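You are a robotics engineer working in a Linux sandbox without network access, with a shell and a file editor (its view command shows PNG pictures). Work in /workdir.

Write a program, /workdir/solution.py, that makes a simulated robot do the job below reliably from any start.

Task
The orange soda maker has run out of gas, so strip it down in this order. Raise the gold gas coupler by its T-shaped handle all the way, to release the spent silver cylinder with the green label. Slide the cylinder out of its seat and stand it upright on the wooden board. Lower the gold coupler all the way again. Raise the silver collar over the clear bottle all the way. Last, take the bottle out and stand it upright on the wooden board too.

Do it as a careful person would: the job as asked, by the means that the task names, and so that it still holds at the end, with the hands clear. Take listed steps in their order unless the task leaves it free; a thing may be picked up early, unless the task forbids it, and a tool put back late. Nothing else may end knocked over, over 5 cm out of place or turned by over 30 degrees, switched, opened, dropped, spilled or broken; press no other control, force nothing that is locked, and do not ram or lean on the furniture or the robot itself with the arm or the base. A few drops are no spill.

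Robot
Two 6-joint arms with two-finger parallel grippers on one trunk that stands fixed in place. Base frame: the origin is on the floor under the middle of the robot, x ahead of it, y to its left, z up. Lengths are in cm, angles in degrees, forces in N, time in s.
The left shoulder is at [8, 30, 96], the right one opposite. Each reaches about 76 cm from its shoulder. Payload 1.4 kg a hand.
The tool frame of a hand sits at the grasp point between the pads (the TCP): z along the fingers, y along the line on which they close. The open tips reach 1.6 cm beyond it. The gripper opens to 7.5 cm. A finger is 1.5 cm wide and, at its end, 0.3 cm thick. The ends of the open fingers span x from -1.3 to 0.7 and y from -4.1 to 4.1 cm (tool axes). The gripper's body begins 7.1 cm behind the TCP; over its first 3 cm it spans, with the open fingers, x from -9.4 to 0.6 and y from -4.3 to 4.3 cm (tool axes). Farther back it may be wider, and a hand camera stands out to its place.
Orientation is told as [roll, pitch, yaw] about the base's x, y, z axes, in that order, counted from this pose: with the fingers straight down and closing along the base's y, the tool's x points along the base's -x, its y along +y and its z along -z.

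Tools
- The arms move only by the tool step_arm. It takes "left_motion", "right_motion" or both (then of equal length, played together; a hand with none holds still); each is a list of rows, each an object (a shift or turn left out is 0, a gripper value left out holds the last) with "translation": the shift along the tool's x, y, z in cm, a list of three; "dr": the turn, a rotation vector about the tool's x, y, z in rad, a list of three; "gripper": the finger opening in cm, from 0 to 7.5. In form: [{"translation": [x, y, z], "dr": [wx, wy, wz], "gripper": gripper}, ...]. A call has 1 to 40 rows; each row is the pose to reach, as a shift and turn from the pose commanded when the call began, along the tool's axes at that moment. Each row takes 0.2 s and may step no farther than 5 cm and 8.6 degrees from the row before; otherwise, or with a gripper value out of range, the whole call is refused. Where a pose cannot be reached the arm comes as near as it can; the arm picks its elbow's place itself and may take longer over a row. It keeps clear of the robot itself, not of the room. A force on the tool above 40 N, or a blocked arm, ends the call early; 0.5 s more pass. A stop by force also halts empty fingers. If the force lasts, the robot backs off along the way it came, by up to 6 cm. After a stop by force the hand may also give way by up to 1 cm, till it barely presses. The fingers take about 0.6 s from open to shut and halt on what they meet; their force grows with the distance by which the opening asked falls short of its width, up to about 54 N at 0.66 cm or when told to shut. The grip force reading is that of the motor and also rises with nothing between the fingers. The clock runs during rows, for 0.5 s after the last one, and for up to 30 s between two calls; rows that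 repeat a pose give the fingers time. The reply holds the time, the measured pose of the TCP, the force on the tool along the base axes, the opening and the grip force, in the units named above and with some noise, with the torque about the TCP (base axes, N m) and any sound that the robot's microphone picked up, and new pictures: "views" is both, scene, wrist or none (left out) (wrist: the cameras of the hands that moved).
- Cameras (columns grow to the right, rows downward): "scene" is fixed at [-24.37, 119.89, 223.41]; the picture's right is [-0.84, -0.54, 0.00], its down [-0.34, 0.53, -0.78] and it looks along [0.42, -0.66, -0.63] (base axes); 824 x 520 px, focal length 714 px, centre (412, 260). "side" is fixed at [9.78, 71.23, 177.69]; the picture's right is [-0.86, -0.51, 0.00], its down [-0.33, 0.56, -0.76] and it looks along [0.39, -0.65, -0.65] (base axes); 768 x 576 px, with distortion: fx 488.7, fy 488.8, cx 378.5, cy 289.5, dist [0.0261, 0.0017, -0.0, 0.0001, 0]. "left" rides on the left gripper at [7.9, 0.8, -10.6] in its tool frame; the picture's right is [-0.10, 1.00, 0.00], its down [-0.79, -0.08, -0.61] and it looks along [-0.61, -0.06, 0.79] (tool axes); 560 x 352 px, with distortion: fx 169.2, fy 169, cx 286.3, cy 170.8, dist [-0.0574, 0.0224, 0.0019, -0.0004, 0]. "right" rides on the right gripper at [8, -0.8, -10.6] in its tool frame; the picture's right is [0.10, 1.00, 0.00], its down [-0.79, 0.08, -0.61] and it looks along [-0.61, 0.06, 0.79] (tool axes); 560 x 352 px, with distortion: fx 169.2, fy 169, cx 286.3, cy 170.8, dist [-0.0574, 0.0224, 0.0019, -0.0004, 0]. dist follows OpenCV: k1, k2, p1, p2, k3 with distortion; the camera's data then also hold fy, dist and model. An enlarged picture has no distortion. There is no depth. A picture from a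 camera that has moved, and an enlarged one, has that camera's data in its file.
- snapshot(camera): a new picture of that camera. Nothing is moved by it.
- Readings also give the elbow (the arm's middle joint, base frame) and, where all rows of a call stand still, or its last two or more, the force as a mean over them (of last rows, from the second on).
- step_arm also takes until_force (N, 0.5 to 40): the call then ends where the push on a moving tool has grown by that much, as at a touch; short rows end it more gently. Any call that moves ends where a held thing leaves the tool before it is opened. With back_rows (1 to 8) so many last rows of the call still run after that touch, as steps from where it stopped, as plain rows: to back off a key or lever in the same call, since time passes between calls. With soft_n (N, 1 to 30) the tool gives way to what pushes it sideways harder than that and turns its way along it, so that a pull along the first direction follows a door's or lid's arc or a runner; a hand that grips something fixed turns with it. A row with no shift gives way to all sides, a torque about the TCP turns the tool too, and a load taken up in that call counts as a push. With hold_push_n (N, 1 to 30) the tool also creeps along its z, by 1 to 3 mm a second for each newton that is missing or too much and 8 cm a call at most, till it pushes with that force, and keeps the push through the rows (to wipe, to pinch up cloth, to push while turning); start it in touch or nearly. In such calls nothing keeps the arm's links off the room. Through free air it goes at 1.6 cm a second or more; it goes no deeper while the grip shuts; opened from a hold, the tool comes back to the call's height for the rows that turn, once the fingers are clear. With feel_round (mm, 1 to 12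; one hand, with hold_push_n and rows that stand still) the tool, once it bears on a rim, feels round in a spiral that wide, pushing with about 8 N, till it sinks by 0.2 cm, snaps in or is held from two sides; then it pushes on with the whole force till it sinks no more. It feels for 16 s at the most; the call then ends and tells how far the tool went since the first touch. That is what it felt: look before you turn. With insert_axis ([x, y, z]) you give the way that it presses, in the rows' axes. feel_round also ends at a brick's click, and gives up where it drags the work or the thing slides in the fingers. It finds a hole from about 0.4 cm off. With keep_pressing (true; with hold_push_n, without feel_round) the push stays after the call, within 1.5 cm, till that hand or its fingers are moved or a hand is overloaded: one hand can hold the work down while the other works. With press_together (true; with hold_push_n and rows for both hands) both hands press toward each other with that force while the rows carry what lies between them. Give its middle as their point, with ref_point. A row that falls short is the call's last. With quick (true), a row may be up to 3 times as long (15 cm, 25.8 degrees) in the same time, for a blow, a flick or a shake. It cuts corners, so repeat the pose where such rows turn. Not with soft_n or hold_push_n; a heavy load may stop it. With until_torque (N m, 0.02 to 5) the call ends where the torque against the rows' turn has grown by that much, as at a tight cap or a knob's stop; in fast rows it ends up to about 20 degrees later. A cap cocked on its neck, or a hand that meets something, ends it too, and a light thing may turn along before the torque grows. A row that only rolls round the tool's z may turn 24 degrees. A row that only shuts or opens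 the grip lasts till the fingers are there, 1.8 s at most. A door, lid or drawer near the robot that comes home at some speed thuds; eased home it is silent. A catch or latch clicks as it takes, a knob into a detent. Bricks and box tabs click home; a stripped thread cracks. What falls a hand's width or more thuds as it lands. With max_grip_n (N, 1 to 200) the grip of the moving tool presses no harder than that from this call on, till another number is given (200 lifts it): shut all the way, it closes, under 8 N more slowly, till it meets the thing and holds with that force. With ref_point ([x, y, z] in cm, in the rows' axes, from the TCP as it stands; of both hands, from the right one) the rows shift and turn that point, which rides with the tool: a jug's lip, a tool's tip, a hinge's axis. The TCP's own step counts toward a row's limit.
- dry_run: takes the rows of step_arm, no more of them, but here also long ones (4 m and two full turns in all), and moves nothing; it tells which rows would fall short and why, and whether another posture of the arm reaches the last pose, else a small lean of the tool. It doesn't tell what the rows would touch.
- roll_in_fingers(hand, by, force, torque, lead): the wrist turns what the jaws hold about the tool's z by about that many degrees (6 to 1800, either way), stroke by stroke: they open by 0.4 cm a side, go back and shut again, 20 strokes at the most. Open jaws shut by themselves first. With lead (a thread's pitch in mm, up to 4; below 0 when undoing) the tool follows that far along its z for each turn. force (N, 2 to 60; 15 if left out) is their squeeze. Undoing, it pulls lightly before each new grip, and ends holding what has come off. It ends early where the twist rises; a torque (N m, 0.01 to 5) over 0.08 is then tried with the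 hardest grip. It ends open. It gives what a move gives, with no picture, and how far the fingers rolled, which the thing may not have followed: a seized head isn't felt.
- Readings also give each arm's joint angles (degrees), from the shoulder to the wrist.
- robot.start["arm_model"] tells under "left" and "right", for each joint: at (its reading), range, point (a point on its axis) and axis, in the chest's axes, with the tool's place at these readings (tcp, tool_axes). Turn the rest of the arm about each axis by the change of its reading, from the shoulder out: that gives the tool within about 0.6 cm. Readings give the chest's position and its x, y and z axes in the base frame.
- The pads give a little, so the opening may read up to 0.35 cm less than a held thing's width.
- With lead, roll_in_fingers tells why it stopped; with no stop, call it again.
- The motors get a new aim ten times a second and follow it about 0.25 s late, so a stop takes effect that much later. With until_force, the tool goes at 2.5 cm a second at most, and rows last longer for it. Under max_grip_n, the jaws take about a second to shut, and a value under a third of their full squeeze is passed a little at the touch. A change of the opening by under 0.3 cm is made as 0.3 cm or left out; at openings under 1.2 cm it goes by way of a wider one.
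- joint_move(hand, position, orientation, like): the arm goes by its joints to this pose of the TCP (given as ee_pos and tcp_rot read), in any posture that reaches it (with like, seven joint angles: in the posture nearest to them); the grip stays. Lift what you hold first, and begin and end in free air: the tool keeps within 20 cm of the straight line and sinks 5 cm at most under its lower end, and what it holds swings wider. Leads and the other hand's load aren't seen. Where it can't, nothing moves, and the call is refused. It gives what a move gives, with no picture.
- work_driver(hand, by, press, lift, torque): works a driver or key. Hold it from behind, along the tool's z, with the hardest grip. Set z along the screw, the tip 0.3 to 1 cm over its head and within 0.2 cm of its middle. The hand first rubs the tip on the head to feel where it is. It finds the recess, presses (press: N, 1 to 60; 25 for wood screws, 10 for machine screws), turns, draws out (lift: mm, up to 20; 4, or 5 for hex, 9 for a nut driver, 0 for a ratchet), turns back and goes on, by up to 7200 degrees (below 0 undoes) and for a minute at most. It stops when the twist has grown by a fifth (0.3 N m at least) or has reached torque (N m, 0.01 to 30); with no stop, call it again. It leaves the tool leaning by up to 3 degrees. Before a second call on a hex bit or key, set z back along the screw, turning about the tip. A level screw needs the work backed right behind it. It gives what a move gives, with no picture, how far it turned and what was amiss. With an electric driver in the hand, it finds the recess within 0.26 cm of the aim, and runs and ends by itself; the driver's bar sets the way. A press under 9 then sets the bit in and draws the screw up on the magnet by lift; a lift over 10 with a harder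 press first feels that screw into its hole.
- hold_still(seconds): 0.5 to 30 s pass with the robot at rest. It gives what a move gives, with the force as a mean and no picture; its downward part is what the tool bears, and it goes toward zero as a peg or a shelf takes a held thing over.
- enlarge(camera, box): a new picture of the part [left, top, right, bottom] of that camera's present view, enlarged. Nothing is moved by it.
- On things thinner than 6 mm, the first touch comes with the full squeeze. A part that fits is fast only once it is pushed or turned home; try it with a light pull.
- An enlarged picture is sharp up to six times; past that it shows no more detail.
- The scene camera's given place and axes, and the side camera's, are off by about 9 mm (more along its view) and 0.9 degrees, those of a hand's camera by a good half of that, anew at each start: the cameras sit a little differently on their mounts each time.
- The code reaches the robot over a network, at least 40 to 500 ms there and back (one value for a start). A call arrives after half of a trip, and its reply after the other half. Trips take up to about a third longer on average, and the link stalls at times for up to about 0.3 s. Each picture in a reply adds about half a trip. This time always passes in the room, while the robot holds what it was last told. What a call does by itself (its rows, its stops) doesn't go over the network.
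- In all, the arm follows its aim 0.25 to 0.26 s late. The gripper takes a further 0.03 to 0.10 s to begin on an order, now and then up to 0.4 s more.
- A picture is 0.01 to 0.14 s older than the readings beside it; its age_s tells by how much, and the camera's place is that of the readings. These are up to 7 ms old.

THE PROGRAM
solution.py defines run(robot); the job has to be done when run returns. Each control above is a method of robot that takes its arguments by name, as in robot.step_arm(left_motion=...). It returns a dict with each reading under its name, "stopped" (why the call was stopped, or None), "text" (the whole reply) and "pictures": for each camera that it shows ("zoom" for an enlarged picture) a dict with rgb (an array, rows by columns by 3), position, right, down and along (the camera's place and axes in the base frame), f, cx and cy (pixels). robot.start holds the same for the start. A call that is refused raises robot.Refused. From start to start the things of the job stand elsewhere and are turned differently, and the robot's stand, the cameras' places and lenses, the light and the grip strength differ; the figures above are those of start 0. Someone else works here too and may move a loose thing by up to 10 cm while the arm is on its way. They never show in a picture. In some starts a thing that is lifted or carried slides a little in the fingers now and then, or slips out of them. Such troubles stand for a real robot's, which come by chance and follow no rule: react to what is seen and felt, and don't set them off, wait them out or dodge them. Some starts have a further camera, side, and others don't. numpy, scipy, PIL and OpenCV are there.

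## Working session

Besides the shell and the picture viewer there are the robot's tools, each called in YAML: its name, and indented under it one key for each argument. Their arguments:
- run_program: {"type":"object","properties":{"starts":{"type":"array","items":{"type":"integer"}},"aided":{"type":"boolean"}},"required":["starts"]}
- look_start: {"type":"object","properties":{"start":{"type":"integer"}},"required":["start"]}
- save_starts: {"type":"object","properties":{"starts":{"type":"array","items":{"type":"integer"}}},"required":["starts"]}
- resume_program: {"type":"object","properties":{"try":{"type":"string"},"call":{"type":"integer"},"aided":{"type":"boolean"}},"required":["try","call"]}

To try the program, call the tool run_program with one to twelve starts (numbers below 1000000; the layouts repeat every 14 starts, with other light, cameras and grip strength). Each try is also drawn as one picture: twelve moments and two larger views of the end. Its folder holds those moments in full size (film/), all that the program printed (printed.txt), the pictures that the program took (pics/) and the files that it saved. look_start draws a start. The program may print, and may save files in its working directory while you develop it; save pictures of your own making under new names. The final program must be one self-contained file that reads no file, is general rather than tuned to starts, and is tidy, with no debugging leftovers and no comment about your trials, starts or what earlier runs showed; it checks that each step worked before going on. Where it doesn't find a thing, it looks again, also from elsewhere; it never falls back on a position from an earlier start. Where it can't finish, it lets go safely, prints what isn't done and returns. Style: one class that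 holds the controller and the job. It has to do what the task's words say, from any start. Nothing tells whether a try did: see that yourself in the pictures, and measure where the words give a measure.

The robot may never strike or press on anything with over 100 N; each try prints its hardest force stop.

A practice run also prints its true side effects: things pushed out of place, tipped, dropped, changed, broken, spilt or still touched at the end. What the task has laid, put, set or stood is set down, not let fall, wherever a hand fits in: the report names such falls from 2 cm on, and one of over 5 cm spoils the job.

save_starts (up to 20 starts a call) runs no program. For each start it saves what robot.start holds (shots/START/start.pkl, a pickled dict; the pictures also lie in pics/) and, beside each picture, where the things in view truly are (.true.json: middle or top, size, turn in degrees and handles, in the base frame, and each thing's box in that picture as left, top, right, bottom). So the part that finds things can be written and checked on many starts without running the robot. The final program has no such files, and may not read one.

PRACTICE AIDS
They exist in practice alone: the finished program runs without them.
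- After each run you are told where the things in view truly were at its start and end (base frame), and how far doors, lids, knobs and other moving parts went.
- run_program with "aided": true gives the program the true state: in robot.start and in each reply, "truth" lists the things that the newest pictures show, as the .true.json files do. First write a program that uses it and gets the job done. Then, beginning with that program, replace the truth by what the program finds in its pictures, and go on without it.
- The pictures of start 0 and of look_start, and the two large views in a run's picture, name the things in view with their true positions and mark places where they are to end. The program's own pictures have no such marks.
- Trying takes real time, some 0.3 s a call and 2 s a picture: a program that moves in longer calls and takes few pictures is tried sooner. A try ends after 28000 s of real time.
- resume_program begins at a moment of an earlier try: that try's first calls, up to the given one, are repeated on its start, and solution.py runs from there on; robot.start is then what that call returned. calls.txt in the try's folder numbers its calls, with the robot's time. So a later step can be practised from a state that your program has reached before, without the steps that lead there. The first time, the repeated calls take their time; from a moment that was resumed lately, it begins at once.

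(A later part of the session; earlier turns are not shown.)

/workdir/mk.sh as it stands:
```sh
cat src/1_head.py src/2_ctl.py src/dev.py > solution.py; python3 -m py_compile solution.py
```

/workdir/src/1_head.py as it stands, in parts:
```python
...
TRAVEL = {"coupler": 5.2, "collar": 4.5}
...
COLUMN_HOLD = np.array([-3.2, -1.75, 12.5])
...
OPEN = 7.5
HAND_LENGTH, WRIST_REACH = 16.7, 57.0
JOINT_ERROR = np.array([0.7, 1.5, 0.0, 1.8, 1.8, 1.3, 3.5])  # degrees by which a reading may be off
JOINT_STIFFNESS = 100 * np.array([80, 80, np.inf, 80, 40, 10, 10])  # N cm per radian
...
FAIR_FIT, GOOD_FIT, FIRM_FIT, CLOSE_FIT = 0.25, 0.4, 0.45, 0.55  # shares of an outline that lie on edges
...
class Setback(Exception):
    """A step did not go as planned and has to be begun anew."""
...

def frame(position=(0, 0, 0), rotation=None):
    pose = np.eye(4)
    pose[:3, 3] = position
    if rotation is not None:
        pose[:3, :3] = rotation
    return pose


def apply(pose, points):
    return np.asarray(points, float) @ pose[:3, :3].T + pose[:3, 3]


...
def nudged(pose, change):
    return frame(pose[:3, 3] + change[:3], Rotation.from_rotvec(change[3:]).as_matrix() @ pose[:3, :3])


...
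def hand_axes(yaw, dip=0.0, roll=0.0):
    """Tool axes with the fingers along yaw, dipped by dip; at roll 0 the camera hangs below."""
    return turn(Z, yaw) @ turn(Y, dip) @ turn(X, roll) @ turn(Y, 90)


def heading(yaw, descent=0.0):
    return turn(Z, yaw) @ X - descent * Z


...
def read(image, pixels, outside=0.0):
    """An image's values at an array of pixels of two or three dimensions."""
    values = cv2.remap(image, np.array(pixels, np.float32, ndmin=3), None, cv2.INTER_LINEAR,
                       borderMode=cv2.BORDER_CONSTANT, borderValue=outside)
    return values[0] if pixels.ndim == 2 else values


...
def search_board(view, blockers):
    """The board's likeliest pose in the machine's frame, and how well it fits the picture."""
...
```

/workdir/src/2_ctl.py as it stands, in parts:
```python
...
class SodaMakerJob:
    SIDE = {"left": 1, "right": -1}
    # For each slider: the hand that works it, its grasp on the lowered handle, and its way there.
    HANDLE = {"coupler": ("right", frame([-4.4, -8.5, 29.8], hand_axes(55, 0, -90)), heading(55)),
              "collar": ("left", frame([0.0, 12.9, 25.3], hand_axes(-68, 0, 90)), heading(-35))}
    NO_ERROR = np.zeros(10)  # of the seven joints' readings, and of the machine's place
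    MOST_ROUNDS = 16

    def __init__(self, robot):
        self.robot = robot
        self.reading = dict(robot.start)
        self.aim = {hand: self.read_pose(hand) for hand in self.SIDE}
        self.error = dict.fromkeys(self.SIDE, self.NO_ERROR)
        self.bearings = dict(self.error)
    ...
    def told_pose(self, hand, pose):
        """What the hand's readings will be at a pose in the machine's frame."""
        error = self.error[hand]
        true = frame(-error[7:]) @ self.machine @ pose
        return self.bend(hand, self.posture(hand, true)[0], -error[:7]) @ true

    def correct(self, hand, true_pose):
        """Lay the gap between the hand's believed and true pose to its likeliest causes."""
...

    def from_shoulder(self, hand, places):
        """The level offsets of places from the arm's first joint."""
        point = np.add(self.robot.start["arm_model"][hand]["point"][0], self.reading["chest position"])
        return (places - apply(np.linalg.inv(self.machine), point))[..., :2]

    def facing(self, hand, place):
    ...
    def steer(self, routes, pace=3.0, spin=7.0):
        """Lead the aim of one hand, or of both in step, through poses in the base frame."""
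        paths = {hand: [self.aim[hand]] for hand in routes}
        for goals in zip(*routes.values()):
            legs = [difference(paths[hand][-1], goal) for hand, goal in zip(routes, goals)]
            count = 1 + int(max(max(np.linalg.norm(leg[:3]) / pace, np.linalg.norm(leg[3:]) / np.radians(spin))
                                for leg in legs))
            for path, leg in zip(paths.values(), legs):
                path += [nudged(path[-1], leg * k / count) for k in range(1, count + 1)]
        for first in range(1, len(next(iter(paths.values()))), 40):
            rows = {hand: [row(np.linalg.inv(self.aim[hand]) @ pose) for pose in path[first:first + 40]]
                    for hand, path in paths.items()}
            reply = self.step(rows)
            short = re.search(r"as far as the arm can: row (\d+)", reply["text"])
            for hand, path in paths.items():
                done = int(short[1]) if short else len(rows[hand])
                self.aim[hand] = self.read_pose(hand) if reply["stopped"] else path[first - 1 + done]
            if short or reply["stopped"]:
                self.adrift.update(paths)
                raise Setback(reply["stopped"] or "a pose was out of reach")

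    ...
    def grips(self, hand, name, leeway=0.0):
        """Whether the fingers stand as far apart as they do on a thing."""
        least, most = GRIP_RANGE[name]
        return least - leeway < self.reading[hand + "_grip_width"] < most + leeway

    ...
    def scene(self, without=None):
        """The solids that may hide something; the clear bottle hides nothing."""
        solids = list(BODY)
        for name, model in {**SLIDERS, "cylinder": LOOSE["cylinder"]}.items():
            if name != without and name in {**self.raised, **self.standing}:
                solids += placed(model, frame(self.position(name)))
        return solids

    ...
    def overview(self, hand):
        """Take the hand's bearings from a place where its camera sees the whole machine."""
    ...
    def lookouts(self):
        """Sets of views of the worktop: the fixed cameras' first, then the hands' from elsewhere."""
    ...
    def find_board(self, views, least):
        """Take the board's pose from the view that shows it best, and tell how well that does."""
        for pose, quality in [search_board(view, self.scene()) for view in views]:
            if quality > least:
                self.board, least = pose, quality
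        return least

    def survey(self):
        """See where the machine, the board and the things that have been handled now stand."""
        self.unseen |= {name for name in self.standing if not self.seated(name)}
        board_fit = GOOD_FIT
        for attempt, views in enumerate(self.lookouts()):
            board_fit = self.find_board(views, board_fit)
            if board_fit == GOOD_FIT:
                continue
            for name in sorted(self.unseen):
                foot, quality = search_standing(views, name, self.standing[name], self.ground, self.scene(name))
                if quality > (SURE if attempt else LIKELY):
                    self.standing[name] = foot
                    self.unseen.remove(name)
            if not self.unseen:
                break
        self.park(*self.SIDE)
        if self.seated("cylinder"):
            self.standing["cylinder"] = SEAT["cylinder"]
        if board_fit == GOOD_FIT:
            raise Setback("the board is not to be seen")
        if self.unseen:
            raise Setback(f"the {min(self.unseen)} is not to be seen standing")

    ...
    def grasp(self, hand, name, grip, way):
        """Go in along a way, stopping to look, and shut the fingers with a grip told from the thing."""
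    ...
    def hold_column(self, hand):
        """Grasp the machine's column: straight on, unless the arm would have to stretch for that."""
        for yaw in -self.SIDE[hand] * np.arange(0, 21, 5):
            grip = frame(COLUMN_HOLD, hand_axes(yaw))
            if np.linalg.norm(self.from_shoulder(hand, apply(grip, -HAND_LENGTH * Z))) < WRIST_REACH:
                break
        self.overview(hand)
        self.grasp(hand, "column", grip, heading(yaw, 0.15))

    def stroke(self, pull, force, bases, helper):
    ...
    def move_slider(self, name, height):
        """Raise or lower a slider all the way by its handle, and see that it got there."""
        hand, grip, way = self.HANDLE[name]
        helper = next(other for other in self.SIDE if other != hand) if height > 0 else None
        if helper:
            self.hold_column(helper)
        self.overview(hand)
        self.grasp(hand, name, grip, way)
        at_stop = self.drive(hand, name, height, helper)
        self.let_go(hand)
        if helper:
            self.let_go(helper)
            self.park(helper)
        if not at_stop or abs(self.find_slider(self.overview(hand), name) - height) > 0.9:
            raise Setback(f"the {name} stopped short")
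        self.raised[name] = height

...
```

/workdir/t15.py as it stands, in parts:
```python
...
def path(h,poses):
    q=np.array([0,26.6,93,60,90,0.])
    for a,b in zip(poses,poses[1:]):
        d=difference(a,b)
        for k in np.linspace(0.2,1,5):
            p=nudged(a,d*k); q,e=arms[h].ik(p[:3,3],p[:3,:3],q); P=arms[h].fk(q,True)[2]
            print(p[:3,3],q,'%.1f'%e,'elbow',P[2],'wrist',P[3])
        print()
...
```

```bash
cd /workdir && cp src/2_ctl.py src/2_ctl_v7.py && cp src/1_head.py src/1_head_v7.py && python3 - <<'EOF'
def sub(path, pairs):
    s=open(path).read()
    for a,b in pairs:
        assert s.count(a)==1,(a,s.count(a))
        s=s.replace(a,b)
    open(path,'w').write(s)
sub('src/1_head.py',[("HAND_LENGTH, WRIST_REACH = 16.7, 57.0\n",
"""WRIST = np.array([-4.3, 0.0, -16.7])  # where the last two joints' axes cross, in the tool's frame
WRIST_LINK = 7.4  # from there back to the forearm's end
SHOULDER_OUT, SHOULDER_UP = 2.0, 4.1  # from the arm's first joint to its second
EASY_SPAN, FULL_SPAN = 49.0, 51.3  # of upper arm and forearm
""")])
sub('src/2_ctl.py',[
('''    # For each slider: the hand that works it, its grasp on the lowered handle, and its way there.
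    HANDLE = {"coupler": ("right", frame([-4.4, -8.5, 29.8], hand_axes(55, 0, -90)), heading(55)),
              "collar": ("left", frame([0.0, 12.9, 25.3], hand_axes(-68, 0, 90)), heading(-35))}
''','''    # For each slider: the hand that works it, its grips on the lowered handle, and its way there.
    HANDLE = {"coupler": ("right", [frame([-4.4, -8.5, 29.8], hand_axes(55, 0, -90))], heading(55)),
              "collar": ("left", [frame([0.0, 12.9, 25.3], hand_axes(yaw, 0, 90)) for yaw in (-68, -60, -52)],
                         heading(-35))}
'''),
('''    def from_shoulder(self, hand, places):
        """The level offsets of places from the arm's first joint."""
        point = np.add(self.robot.start["arm_model"][hand]["point"][0], self.reading["chest position"])
        return (places - apply(np.linalg.inv(self.machine), point))[..., :2]
''','''    def first_joint(self, hand):
        return np.add(self.robot.start["arm_model"][hand]["point"][0], self.reading["chest position"])

    def span(self, hand, pose):
        """The line from the shoulder to the forearm's end for a pose in the base frame."""
        wrist = apply(pose, WRIST) - self.first_joint(hand)
        outward = unit(wrist * [1, 1, 0])
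        link = WRIST_LINK * unit((pose[:3, 2] @ outward) * outward + pose[2, 2] * Z)
        return wrist - link - SHOULDER_OUT * outward - SHOULDER_UP * Z

    def within_reach(self, hand, pose):
        """A pose in the base frame, drawn in as far as the stretched arm needs."""
        span = self.span(hand, pose)
        return frame(min(0, FULL_SPAN - np.linalg.norm(span)) * unit(span)) @ pose

    def easiest(self, hand, grips, rise=0.0):
        """The first grip at which the hand can rise without the arm being stretched, or else the last."""
        spans = [np.linalg.norm(self.span(hand, self.machine @ frame(rise * Z) @ grip)) for grip in grips]
        return next((grip for grip, span in zip(grips, spans) if span < EASY_SPAN), grips[-1])

    def from_shoulder(self, hand, places):
        """The level offsets of places from the arm's first joint."""
        return (places - apply(np.linalg.inv(self.machine), self.first_joint(hand)))[..., :2]
'''),
('''            for path, leg in zip(paths.values(), legs):
                path += [nudged(path[-1], leg * k / count) for k in range(1, count + 1)]
''','''            for (hand, path), leg in zip(paths.items(), legs):
                path += [self.within_reach(hand, nudged(path[-1], leg * k / count)) for k in range(1, count + 1)]
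'''),
('''        for yaw in -self.SIDE[hand] * np.arange(0, 21, 5):
            grip = frame(COLUMN_HOLD, hand_axes(yaw))
            if np.linalg.norm(self.from_shoulder(hand, apply(grip, -HAND_LENGTH * Z))) < WRIST_REACH:
                break
        self.overview(hand)
        self.grasp(hand, "column", grip, heading(yaw, 0.15))
''','''        grip = self.easiest(hand, [frame(COLUMN_HOLD, hand_axes(-self.SIDE[hand] * yaw)) for yaw in range(0, 21, 5)])
        self.overview(hand)
        self.grasp(hand, "column", grip, grip[:3, 2] - 0.15 * Z)
'''),
('''        hand, grip, way = self.HANDLE[name]
''','''        hand, grips, way = self.HANDLE[name]
'''),
('''        self.grasp(hand, name, grip, way)
        at_stop''','''        self.grasp(hand, name, self.easiest(hand, grips, rise=TRAVEL[name] + 4), way)
        at_stop'''),
('''        """Take the board's pose from the view that shows it best, and tell how well that does."""
        for pose, quality in [search_board(view, self.scene()) for view in views]:
            if quality > least:
                self.board, least = pose, quality
        return least
''','''        """Take the board's pose from the view that shows it best, if any shows it well enough."""
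        pose, quality = max((search_board(view, self.scene()) for view in views),
                            key=lambda result: result[1], default=(None, 0.0))
        if quality > least:
            self.board = pose
        return quality > least
'''),
('''        board_fit = GOOD_FIT
        for attempt, views in enumerate(self.lookouts()):
            board_fit = self.find_board(views, board_fit)
            if board_fit == GOOD_FIT:
                continue
''','''        board_seen = False
        for attempt, views in enumerate(self.lookouts()):
            board_seen = board_seen or self.find_board(views, GOOD_FIT)
            if not board_seen:
                continue
'''),
('''        if board_fit == GOOD_FIT:
            raise Setback("the board''','''        if not board_seen:
            raise Setback("the board'''),
])
sub('src/1_head.py',[('''def frame(position=(0, 0, 0), rotation=None):''','''def unit(vector):
    return vector / np.linalg.norm(vector)


def frame(position=(0, 0, 0), rotation=None):''')])
EOF
sh mk.sh && python3 -c "
import solution" && awk 'length>120{print FILENAME": "FNR": "length}' src/1_head.py src/2_ctl.py; grep -n "as far as" runs/038_start1/log.txt | cut -c1-300
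```

```text
185:106 249s l n39 [12.  26.2 20.7] [-56   1  -1] lag [42.5  9.4 -6.2] F[ -8  -1 -10] w5.73 !!  ['left hand out of reach, approached as far as the arm can: row 19 (row 19: the arm is stretched; short by 3.4 cm and 1.0 degrees)'] | m[57.7 -9.3]t0 y-1 cp 5.2 col 4.5 cyl[12.6 26.6  6. ]t3 bot[-0.   6.2
```

```bash
cd /workdir && python3 - <<'EOF'
def sub(path, pairs):
    s=open(path).read()
    for a,b in pairs:
        assert s.count(a)==1,(a,s.count(a))
        s=s.replace(a,b)
    open(path,'w').write(s)
sub('src/2_ctl.py',[
('''        true = frame(-error[7:]) @ self.machine @ pose
''','''        true = frame(-error[7:]) @ self.machine @ pose
        if np.linalg.norm(self.span(hand, true)) > FULL_SPAN + 2:
            raise Setback(f"a place lies beyond the {hand} hand's reach")
''')])
EOF
sh mk.sh && python3 -c "
import solution" && grep -n "told_pose" src/2_ctl.py
```

```text
74:    def told_pose(self, hand, pose):
167:        self.steer({hand: [nudged(self.told_pose(hand, pose), lag) for pose in poses]}, **speeds)
190:                between = self.told_pose(hand, nudged(pose, share * difference(pose, goal)))
```

run_program:
  starts: [36,52,64,38,65,66,67,74]
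  aided: true

```text
start 36: the program ran to its end; ended at 687 s after 265 calls; force stops 2, the hardest at 40 N; side effects: soda gas tipped; soda gas on the floor; soda gas is still touched; picture: runs/040_start36/film.png
truly, at the start (base frame, cm): gas coupler middle [60.7, -22.5, 121.3], slid to -0.0 (shut 0.0, open 5.2); gas cylinder middle [63.0, -22.5, 106.2], turned 180.0 degrees; wooden board middle [60.6, 20.7, 92.1], turned -90.0 degrees; soda maker collar middle [63.0, -6.6, 116.6], slid to 4.5 (shut 0.0, open 4.5); soda bottle middle [63.0, -7.8, 103.8], turned 180.0 degrees; milk jug middle [65.3, 47.1, 96.0], turned -80.0 degrees; dish cloth middle [58.2, -58.2, 91.1], its own corners [[48.8, -48.4, 91.1], [48.3, -67.1, 91.1], [67.1, -67.7, 91.1], [67.6, -49.1, 91.1]], 100% lying open; cutlery drawer middle [70.7, 18.0, 77.1], slid to 0.0 (shut 0.0, open 41.0); soda maker middle [63.0, -14.0, 109.5], turned 180.0 degrees; candle drawer middle [70.4, -47.0, 76.9], slid to 0.0 (shut 0.0, open 41.0); ice drawer middle [73.0, -48.0, 95.5], slid to 0.0 (shut 0.0, open 14.0); ice button middle [67.5, -42.0, 113.0], slid to -0.0 (shut 0.0, open 0.2); wrapping drawer middle [70.7, 18.0, 61.2], slid to 0.0 (shut 0.0, open 41.0)
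truly, at the end (base frame, cm): gas coupler middle [59.2, -23.0, 126.4], slid to 5.2 (shut 0.0, open 5.2); gas cylinder middle [25.4, -1.4, 8.8], turned 130.0 degrees; wooden board middle [60.6, 20.7, 92.1], turned -90.0 degrees; soda maker collar middle [63.8, -7.5, 116.6], slid to 4.5 (shut 0.0, open 4.5); soda bottle middle [63.6, -8.7, 103.8], turned 172.0 degrees
truly, parts that move: gas coupler slides from 0 (shut) to 52 (open) mm: -0 at the start, -0 to 52 on the way, 52 at the end; soda maker collar slides from 0 (shut) to 45 (open) mm: 45 at the start, 45 to 45 on the way, 45 at the end; cutlery drawer slides from 0 (shut) to 410 (open) mm: 0 at the start, 0 to 0 on the way, 0 at the end; candle drawer slides from 0 (shut) to 410 (open) mm: 0 at the start, 0 to 0 on the way, 0 at the end; ice drawer slides from 0 (shut) to 140 (open) mm: 0 at the start, 0 to 0 on the way, 0 at the end; ice button slides from 0 (shut) to 2 (open) mm: -0 at the start, -0 to -0 on the way, -0 at the end; wrapping drawer slides from 0 (shut) to 410 (open) mm: 0 at the start, 0 to 0 on the way, 0 at the end; fizz button slides from 0 (shut) to 2 (open) mm: -0 at the start, -0 to -0 on the way, -0 at the end
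Setback: stopped in row 13 (left hand): the held thing left the tool; the commanded pose is now the measured one
Setback: stopped in row 13 (left hand): the held thing left the tool; the commanded pose is now the measured one
Setback: the cylinder is not to be seen standing
Setback: the cylinder is not to be seen standing
Setback: the cylinder is not to be seen standing
Setback: the cylinder is not to be seen standing
Setback: the cylinder is not to be seen standing
Setback: the cylinder is not to be seen standing
Setback: the cylinder is not to be seen standing
Setback: the cylinder is not to be seen standing
Setback: the cylinder is not to be seen standing
Setback: the cylinder is not to be seen standing
Setback: the cylinder is not to be seen standing
Setback: the cylinder is not to be seen standing
Not done: stand the cylinder on the board; lower the gas coupler; raise the collar; stand the bottle on the board

start 52: the program ran to its end; ended at 472 s after 203 calls; force stops 3, the hardest at 40 N; side effects: none; picture: runs/040_start52/film.png
truly, at the start (base frame, cm): gas coupler middle [65.7, -12.5, 121.3], slid to -0.0 (shut 0.0, open 5.2); gas cylinder middle [68.0, -12.5, 106.2], turned 180.0 degrees; wooden board middle [64.1, 28.2, 92.1], turned -88.0 degrees; soda maker collar middle [68.0, 3.4, 116.6], slid to 4.5 (shut 0.0, open 4.5); soda bottle middle [68.0, 2.2, 103.8], turned 180.0 degrees; dish cloth middle [63.2, -48.2, 91.1], its own corners [[53.8, -38.4, 91.1], [53.3, -57.1, 91.1], [72.1, -57.7, 91.1], [72.6, -39.1, 91.1]], 100% lying open; cutlery drawer middle [75.7, 28.0, 77.1], slid to 0.0 (shut 0.0, open 41.0); candle drawer middle [75.4, -37.0, 76.9], slid to 0.0 (shut 0.0, open 41.0); ice drawer middle [78.0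, -38.0, 95.5], slid to 0.0 (shut 0.0, open 14.0); ice button middle [72.5, -32.0, 113.0], slid to -0.0 (shut 0.0, open 0.2); milk jug middle [70.3, 57.1, 96.0], turned -80.0 degrees; soda maker middle [68.0, -4.0, 109.5], turned 180.0 degrees
truly, at the end (base frame, cm): gas coupler middle [65.4, -12.4, 121.3], slid to -0.0 (shut 0.0, open 5.2); gas cylinder middle [67.2, 32.5, 106.8], turned -160.0 degrees; wooden board middle [64.1, 28.2, 92.1], turned -88.0 degrees; soda maker collar middle [68.3, 3.4, 121.1], slid to 0.01 (shut 0.0, open 4.5); soda bottle middle [61.9, 18.2, 104.4], turned 178.0 degrees
truly, parts that move: gas coupler slides from 0 (shut) to 52 (open) mm: -0 at the start, -0 to 52 on the way, -0 at the end; soda maker collar slides from 0 (shut) to 45 (open) mm: 45 at the start, 0 to 45 on the way, 0.1 at the end; cutlery drawer slides from 0 (shut) to 410 (open) mm: 0 at the start, 0 to 0 on the way, 0 at the end; candle drawer slides from 0 (shut) to 410 (open) mm: 0 at the start, 0 to 0 on the way, 0 at the end; ice drawer slides from 0 (shut) to 140 (open) mm: 0 at the start, 0 to 0 on the way, 0 at the end; ice button slides from 0 (shut) to 2 (open) mm: -0 at the start, -0 to -0 on the way, -0 at the end; fizz button slides from 0 (shut) to 2 (open) mm: -0 at the start, -0 to -0 on the way, -0 at the end; froth button slides from 0 (shut) to 2 (open) mm: -0 at the start, -0 to -0 on the way, -0 at the end
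The soda maker is stripped down.

start 64: the program ran to its end; ended at 373 s after 205 calls; force stops 1, the hardest at 40 N; side effects: none; picture: runs/040_start64/film.png
truly, at the start (base frame, cm): gas coupler middle [60.7, -22.5, 121.3], slid to -0.0 (shut 0.0, open 5.2); gas cylinder middle [63.0, -22.5, 106.2], turned 180.0 degrees; wooden board middle [60.6, 20.7, 92.1], turned -90.0 degrees; soda maker collar middle [63.0, -6.6, 116.6], slid to 4.5 (shut 0.0, open 4.5); soda bottle middle [63.0, -7.8, 103.8], turned 180.0 degrees; milk jug middle [65.3, 47.1, 96.0], turned -80.0 degrees; dish cloth middle [58.2, -58.2, 91.1], its own corners [[48.8, -48.4, 91.1], [48.3, -67.1, 91.1], [67.1, -67.7, 91.1], [67.6, -49.1, 91.1]], 100% lying open; cutlery drawer middle [70.7, 18.0, 77.1], slid to 0.0 (shut 0.0, open 41.0); soda maker middle [63.0, -14.0, 109.5], turned 180.0 degrees; candle drawer middle [70.4, -47.0, 76.9], slid to 0.0 (shut 0.0, open 41.0); ice drawer middle [73.0, -48.0, 95.5], slid to 0.0 (shut 0.0, open 14.0); ice button middle [67.5, -42.0, 113.0], slid to -0.0 (shut 0.0, open 0.2); wrapping drawer middle [70.7, 18.0, 61.2], slid to 0.0 (shut 0.0, open 41.0)
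truly, at the end (base frame, cm): gas coupler middle [60.6, -21.1, 121.3], slid to -0.0 (shut 0.0, open 5.2); gas cylinder middle [65.4, 24.6, 106.8], turned -157.0 degrees; wooden board middle [60.6, 20.7, 92.1], turned -90.0 degrees; soda maker collar middle [63.5, -5.2, 121.1], slid to 0.04 (shut 0.0, open 4.5); soda bottle middle [57.4, 12.0, 104.4], turned 169.0 degrees
truly, parts that move: gas coupler slides from 0 (shut) to 52 (open) mm: -0 at the start, -0 to 52 on the way, -0 at the end; soda maker collar slides from 0 (shut) to 45 (open) mm: 45 at the start, -0 to 45 on the way, 0.4 at the end; cutlery drawer slides from 0 (shut) to 410 (open) mm: 0 at the start, 0 to 0 on the way, 0 at the end; candle drawer slides from 0 (shut) to 410 (open) mm: 0 at the start, 0 to 0 on the way, 0 at the end; ice drawer slides from 0 (shut) to 140 (open) mm: 0 at the start, 0 to 0 on the way, 0 at the end; ice button slides from 0 (shut) to 2 (open) mm: -0 at the start, -0 to -0 on the way, -0 at the end; wrapping drawer slides from 0 (shut) to 410 (open) mm: 0 at the start, 0 to 0 on the way, 0 at the end; fizz button slides from 0 (shut) to 2 (open) mm: -0 at the start, -0 to -0 on the way, -0 at the end
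The soda maker is stripped down.

start 38: the program ran to its end; ended at 438 s after 216 calls; force stops 5, the hardest at 40 N; side effects: none; picture: runs/040_start38/film.png
truly, at the start (base frame, cm): gas coupler middle [65.7, -12.5, 121.3], slid to -0.0 (shut 0.0, open 5.2); gas cylinder middle [68.0, -12.5, 106.2], turned 180.0 degrees; wooden board middle [64.1, 28.2, 92.1], turned -88.0 degrees; soda maker collar middle [68.0, 3.4, 116.6], slid to 4.5 (shut 0.0, open 4.5); soda bottle middle [68.0, 2.2, 103.8], turned 180.0 degrees; dish cloth middle [63.2, -48.2, 91.1], its own corners [[53.8, -38.4, 91.1], [53.3, -57.1, 91.1], [72.1, -57.7, 91.1], [72.6, -39.1, 91.1]], 100% lying open; cutlery drawer middle [75.7, 28.0, 77.1], slid to 0.0 (shut 0.0, open 41.0); candle drawer middle [75.4, -37.0, 76.9], slid to 0.0 (shut 0.0, open 41.0); ice drawer middle [78.0, -38.0, 95.5], slid to 0.0 (shut 0.0, open 14.0); ice button middle [72.5, -32.0, 113.0], slid to -0.0 (shut 0.0, open 0.2); milk jug middle [70.3, 57.1, 96.0], turned -80.0 degrees; soda maker middle [68.0, -4.0, 109.5], turned 180.0 degrees
truly, at the end (base frame, cm): gas coupler middle [65.1, -12.8, 121.3], slid to -0.0 (shut 0.0, open 5.2); gas cylinder middle [67.9, 33.7, 106.8], turned -162.0 degrees; wooden board middle [64.1, 28.2, 92.1], turned -88.0 degrees; soda maker collar middle [67.4, 3.1, 121.1], slid to 0.01 (shut 0.0, open 4.5); soda bottle middle [61.0, 20.5, 104.4], turned -180.0 degrees
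truly, parts that move: gas coupler slides from 0 (shut) to 52 (open) mm: -0 at the start, -0 to 52 on the way, -0 at the end; soda maker collar slides from 0 (shut) to 45 (open) mm: 45 at the start, 0 to 45 on the way, 0.1 at the end; cutlery drawer slides from 0 (shut) to 410 (open) mm: 0 at the start, 0 to 0 on the way, 0 at the end; candle drawer slides from 0 (shut) to 410 (open) mm: 0 at the start, 0 to 0 on the way, 0 at the end; ice drawer slides from 0 (shut) to 140 (open) mm: 0 at the start, 0 to 0 on the way, 0 at the end; ice button slides from 0 (shut) to 2 (open) mm: -0 at the start, -0 to -0 on the way, -0 at the end; fizz button slides from 0 (shut) to 2 (open) mm: -0 at the start, -0 to -0 on the way, -0 at the end; froth button slides from 0 (shut) to 2 (open) mm: -0 at the start, -0 to -0 on the way, -0 at the end
Setback: the right hand's camera does not see the machine where it was
The soda maker is stripped down.

start 65: the program ran to its end; ended at 421 s after 196 calls; force stops 0; side effects: none; picture: runs/040_start65/film.png
truly, at the start (base frame, cm): gas coupler middle [50.7, -17.5, 121.3], slid to -0.0 (shut 0.0, open 5.2); gas cylinder middle [53.0, -17.5, 106.2], turned 180.0 degrees; wooden board middle [52.9, 25.5, 92.1], turned 89.0 degrees; soda maker collar middle [53.0, -1.6, 116.6], slid to 4.5 (shut 0.0, open 4.5); soda bottle middle [53.0, -2.8, 103.8], turned 180.0 degrees; dish cloth middle [48.2, -53.2, 91.1], its own corners [[38.8, -43.4, 91.1], [38.3, -62.1, 91.1], [57.1, -62.7, 91.1], [57.6, -44.1, 91.1]], 100% lying open; cutlery drawer middle [60.7, 23.0, 77.1], slid to 0.0 (shut 0.0, open 41.0); candle drawer middle [60.4, -42.0, 76.9], slid to 0.0 (shut 0.0, open 41.0); milk jug middle [55.3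, 52.1, 96.0], turned -80.0 degrees; ice drawer middle [63.0, -43.0, 95.5], slid to 0.0 (shut 0.0, open 14.0); ice button middle [57.5, -37.0, 113.0], slid to -0.0 (shut 0.0, open 0.2); soda maker middle [53.0, -9.0, 109.5], turned 180.0 degrees; wrapping drawer middle [60.7, 23.0, 61.2], slid to 0.0 (shut 0.0, open 41.0); ice maker middle [74.0, -43.0, 104.5], turned -90.0 degrees
truly, at the end (base frame, cm): gas coupler middle [50.4, -17.6, 121.3], slid to -0.0 (shut 0.0, open 5.2); gas cylinder middle [60.1, 30.6, 106.8], turned -146.0 degrees; wooden board middle [52.9, 25.5, 92.1], turned 89.0 degrees; soda maker collar middle [53.0, -1.7, 121.1], slid to 0.01 (shut 0.0, open 4.5); soda bottle middle [46.6, 15.9, 104.4], turned 171.0 degrees; dish cloth middle [48.2, -53.2, 91.1], its own corners [[38.8, -43.4, 91.1], [38.3, -62.1, 91.1], [57.1, -62.7, 91.1], [57.6, -44.1, 91.1]], 100% lying open; milk jug middle [55.3, 52.1, 96.0], turned -80.0 degrees
truly, parts that move: gas coupler slides from 0 (shut) to 52 (open) mm: -0 at the start, -0 to 52 on the way, -0 at the end; soda maker collar slides from 0 (shut) to 45 (open) mm: 45 at the start, 0 to 45 on the way, 0.1 at the end; cutlery drawer slides from 0 (shut) to 410 (open) mm: 0 at the start, 0 to 0 on the way, 0 at the end; candle drawer slides from 0 (shut) to 410 (open) mm: 0 at the start, 0 to 0 on the way, 0 at the end; ice drawer slides from 0 (shut) to 140 (open) mm: 0 at the start, 0 to 0 on the way, 0 at the end; ice button slides from 0 (shut) to 2 (open) mm: -0 at the start, -0 to -0 on the way, -0 at the end; wrapping drawer slides from 0 (shut) to 410 (open) mm: 0 at the start, 0 to 0 on the way, 0 at the end; fizz button slides from 0 (shut) to 2 (open) mm: -0 at the start, -0 to -0 on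 the way, -0 at the end
The soda maker is stripped down.

start 66: the program ran to its end; ended at 389 s after 207 calls; force stops 0; side effects: none; picture: runs/040_start66/film.png
truly, at the start (base frame, cm): gas coupler middle [65.7, -12.5, 121.3], slid to -0.0 (shut 0.0, open 5.2); gas cylinder middle [68.0, -12.5, 106.2], turned 180.0 degrees; wooden board middle [64.1, 28.2, 92.1], turned -88.0 degrees; soda maker collar middle [68.0, 3.4, 116.6], slid to 4.5 (shut 0.0, open 4.5); soda bottle middle [68.0, 2.2, 103.8], turned 180.0 degrees; dish cloth middle [63.2, -48.2, 91.1], its own corners [[53.8, -38.4, 91.1], [53.3, -57.1, 91.1], [72.1, -57.7, 91.1], [72.6, -39.1, 91.1]], 100% lying open; cutlery drawer middle [75.7, 28.0, 77.1], slid to 0.0 (shut 0.0, open 41.0); candle drawer middle [75.4, -37.0, 76.9], slid to 0.0 (shut 0.0, open 41.0); ice drawer middle [78.0, -38.0, 95.5], slid to 0.0 (shut 0.0, open 14.0); ice button middle [72.5, -32.0, 113.0], slid to -0.0 (shut 0.0, open 0.2); milk jug middle [70.3, 57.1, 96.0], turned -80.0 degrees; soda maker middle [68.0, -4.0, 109.5], turned 180.0 degrees
truly, at the end (base frame, cm): gas coupler middle [65.8, -11.4, 121.3], slid to -0.0 (shut 0.0, open 5.2); gas cylinder middle [68.6, 35.6, 106.8], turned -158.0 degrees; wooden board middle [64.0, 28.8, 92.1], turned -87.0 degrees; soda maker collar middle [67.5, 4.6, 120.8], slid to 0.35 (shut 0.0, open 4.5); soda bottle middle [59.6, 22.0, 104.4], turned -178.0 degrees
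truly, parts that move: gas coupler slides from 0 (shut) to 52 (open) mm: -0 at the start, -0 to 52 on the way, -0 at the end; soda maker collar slides from 0 (shut) to 45 (open) mm: 45 at the start, 3.5 to 45 on the way, 3.5 at the end; cutlery drawer slides from 0 (shut) to 410 (open) mm: 0 at the start, 0 to 0 on the way, 0 at the end; candle drawer slides from 0 (shut) to 410 (open) mm: 0 at the start, 0 to 0 on the way, 0 at the end; ice drawer slides from 0 (shut) to 140 (open) mm: 0 at the start, 0 to 0 on the way, 0 at the end; ice button slides from 0 (shut) to 2 (open) mm: -0 at the start, -0 to -0 on the way, -0 at the end; fizz button slides from 0 (shut) to 2 (open) mm: -0 at the start, -0 to -0 on the way, -0 at the end; froth button slides from 0 (shut) to 2 (open) mm: -0 at the start, -0 to -0 on the way, -0 at the end
The soda maker is stripped down.

start 67: the program ran to its end; ended at 375 s after 195 calls; force stops 0; side effects: none; picture: runs/040_start67/film.png
truly, at the start (base frame, cm): gas coupler middle [60.7, -12.5, 121.3], slid to -0.0 (shut 0.0, open 5.2); gas cylinder middle [63.0, -12.5, 106.2], turned 180.0 degrees; wooden board middle [64.9, 28.8, 92.1], turned 94.0 degrees; soda maker collar middle [63.0, 3.4, 116.6], slid to 4.5 (shut 0.0, open 4.5); soda bottle middle [63.0, 2.2, 103.8], turned 180.0 degrees; dish cloth middle [58.2, -48.2, 91.1], its own corners [[48.8, -38.4, 91.1], [48.3, -57.1, 91.1], [67.1, -57.7, 91.1], [67.6, -39.1, 91.1]], 100% lying open; cutlery drawer middle [70.7, 28.0, 77.1], slid to 0.0 (shut 0.0, open 41.0); candle drawer middle [70.4, -37.0, 76.9], slid to 0.0 (shut 0.0, open 41.0); ice drawer middle [73.0, -38.0, 95.5], slid to 0.0 (shut 0.0, open 14.0); ice button middle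 [67.5, -32.0, 113.0], slid to -0.0 (shut 0.0, open 0.2); milk jug middle [65.3, 57.1, 96.0], turned -80.0 degrees; soda maker middle [63.0, -4.0, 109.5], turned 180.0 degrees; wrapping drawer middle [70.7, 28.0, 61.2], slid to 0.0 (shut 0.0, open 41.0); ice maker middle [84.0, -38.0, 104.5], turned -90.0 degrees
truly, at the end (base frame, cm): gas coupler middle [61.3, -12.2, 121.3], slid to -0.0 (shut 0.0, open 5.2); gas cylinder middle [66.7, 34.6, 106.8], turned -156.0 degrees; wooden board middle [64.9, 28.8, 92.1], turned 94.0 degrees; soda maker collar middle [63.9, 3.7, 121.1], slid to 0.01 (shut 0.0, open 4.5); soda bottle middle [59.6, 21.6, 104.4], turned -178.0 degrees
truly, parts that move: gas coupler slides from 0 (shut) to 52 (open) mm: -0 at the start, -0 to 52 on the way, -0 at the end; soda maker collar slides from 0 (shut) to 45 (open) mm: 45 at the start, -0 to 45 on the way, 0.1 at the end; cutlery drawer slides from 0 (shut) to 410 (open) mm: 0 at the start, 0 to 0 on the way, 0 at the end; candle drawer slides from 0 (shut) to 410 (open) mm: 0 at the start, 0 to 0 on the way, 0 at the end; ice drawer slides from 0 (shut) to 140 (open) mm: 0 at the start, 0 to 0 on the way, 0 at the end; ice button slides from 0 (shut) to 2 (open) mm: -0 at the start, -0 to -0 on the way, -0 at the end; wrapping drawer slides from 0 (shut) to 410 (open) mm: 0 at the start, 0 to 0 on the way, 0 at the end; fizz button slides from 0 (shut) to 2 (open) mm: -0 at the start, -0 to -0 on the way, -0 at the end
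The soda maker is stripped down.

start 74: the program ran to its end; ended at 363 s after 189 calls; force stops 0; side effects: none; picture: runs/040_start74/film.png
truly, at the start (base frame, cm): gas coupler middle [65.7, -12.5, 121.3], slid to -0.0 (shut 0.0, open 5.2); gas cylinder middle [68.0, -12.5, 106.2], turned 180.0 degrees; wooden board middle [67.7, 29.8, 92.1], turned 179.0 degrees; soda maker collar middle [68.0, 3.4, 116.6], slid to 4.5 (shut 0.0, open 4.5); soda bottle middle [68.0, 2.2, 103.8], turned 180.0 degrees; dish cloth middle [63.2, -48.2, 91.1], its own corners [[53.8, -38.4, 91.1], [53.3, -57.1, 91.1], [72.1, -57.7, 91.1], [72.6, -39.1, 91.1]], 100% lying open; cutlery drawer middle [75.7, 28.0, 77.1], slid to 0.0 (shut 0.0, open 41.0); candle drawer middle [75.4, -37.0, 76.9], slid to 0.0 (shut 0.0, open 41.0); ice drawer middle [78.0, -38.0, 95.5], slid to 0.0 (shut 0.0, open 14.0); ice button middle [72.5, -32.0, 113.0], slid to -0.0 (shut 0.0, open 0.2); milk jug middle [70.3, 57.1, 96.0], turned -80.0 degrees; soda maker middle [68.0, -4.0, 109.5], turned 180.0 degrees
truly, at the end (base frame, cm): gas coupler middle [66.1, -12.1, 121.3], slid to -0.0 (shut 0.0, open 5.2); gas cylinder middle [67.0, 35.1, 106.8], turned -155.0 degrees; wooden board middle [67.7, 29.8, 92.1], turned 179.0 degrees; soda maker collar middle [68.3, 3.9, 121.1], slid to 0.01 (shut 0.0, open 4.5); soda bottle middle [57.3, 23.8, 104.4], turned 176.0 degrees
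truly, parts that move: gas coupler slides from 0 (shut) to 52 (open) mm: -0 at the start, -0 to 52 on the way, -0 at the end; soda maker collar slides from 0 (shut) to 45 (open) mm: 45 at the start, -0 to 45 on the way, 0.1 at the end; cutlery drawer slides from 0 (shut) to 410 (open) mm: 0 at the start, 0 to 0 on the way, 0 at the end; candle drawer slides from 0 (shut) to 410 (open) mm: 0 at the start, 0 to 0 on the way, 0 at the end; ice drawer slides from 0 (shut) to 140 (open) mm: 0 at the start, 0 to 0 on the way, 0 at the end; ice button slides from 0 (shut) to 2 (open) mm: -0 at the start, -0 to -0 on the way, -0 at the end; fizz button slides from 0 (shut) to 2 (open) mm: -0 at the start, -0 to -0 on the way, -0 at the end; froth button slides from 0 (shut) to 2 (open) mm: -0 at the start, -0 to -0 on the way, -0 at the end
The soda maker is stripped down.
```

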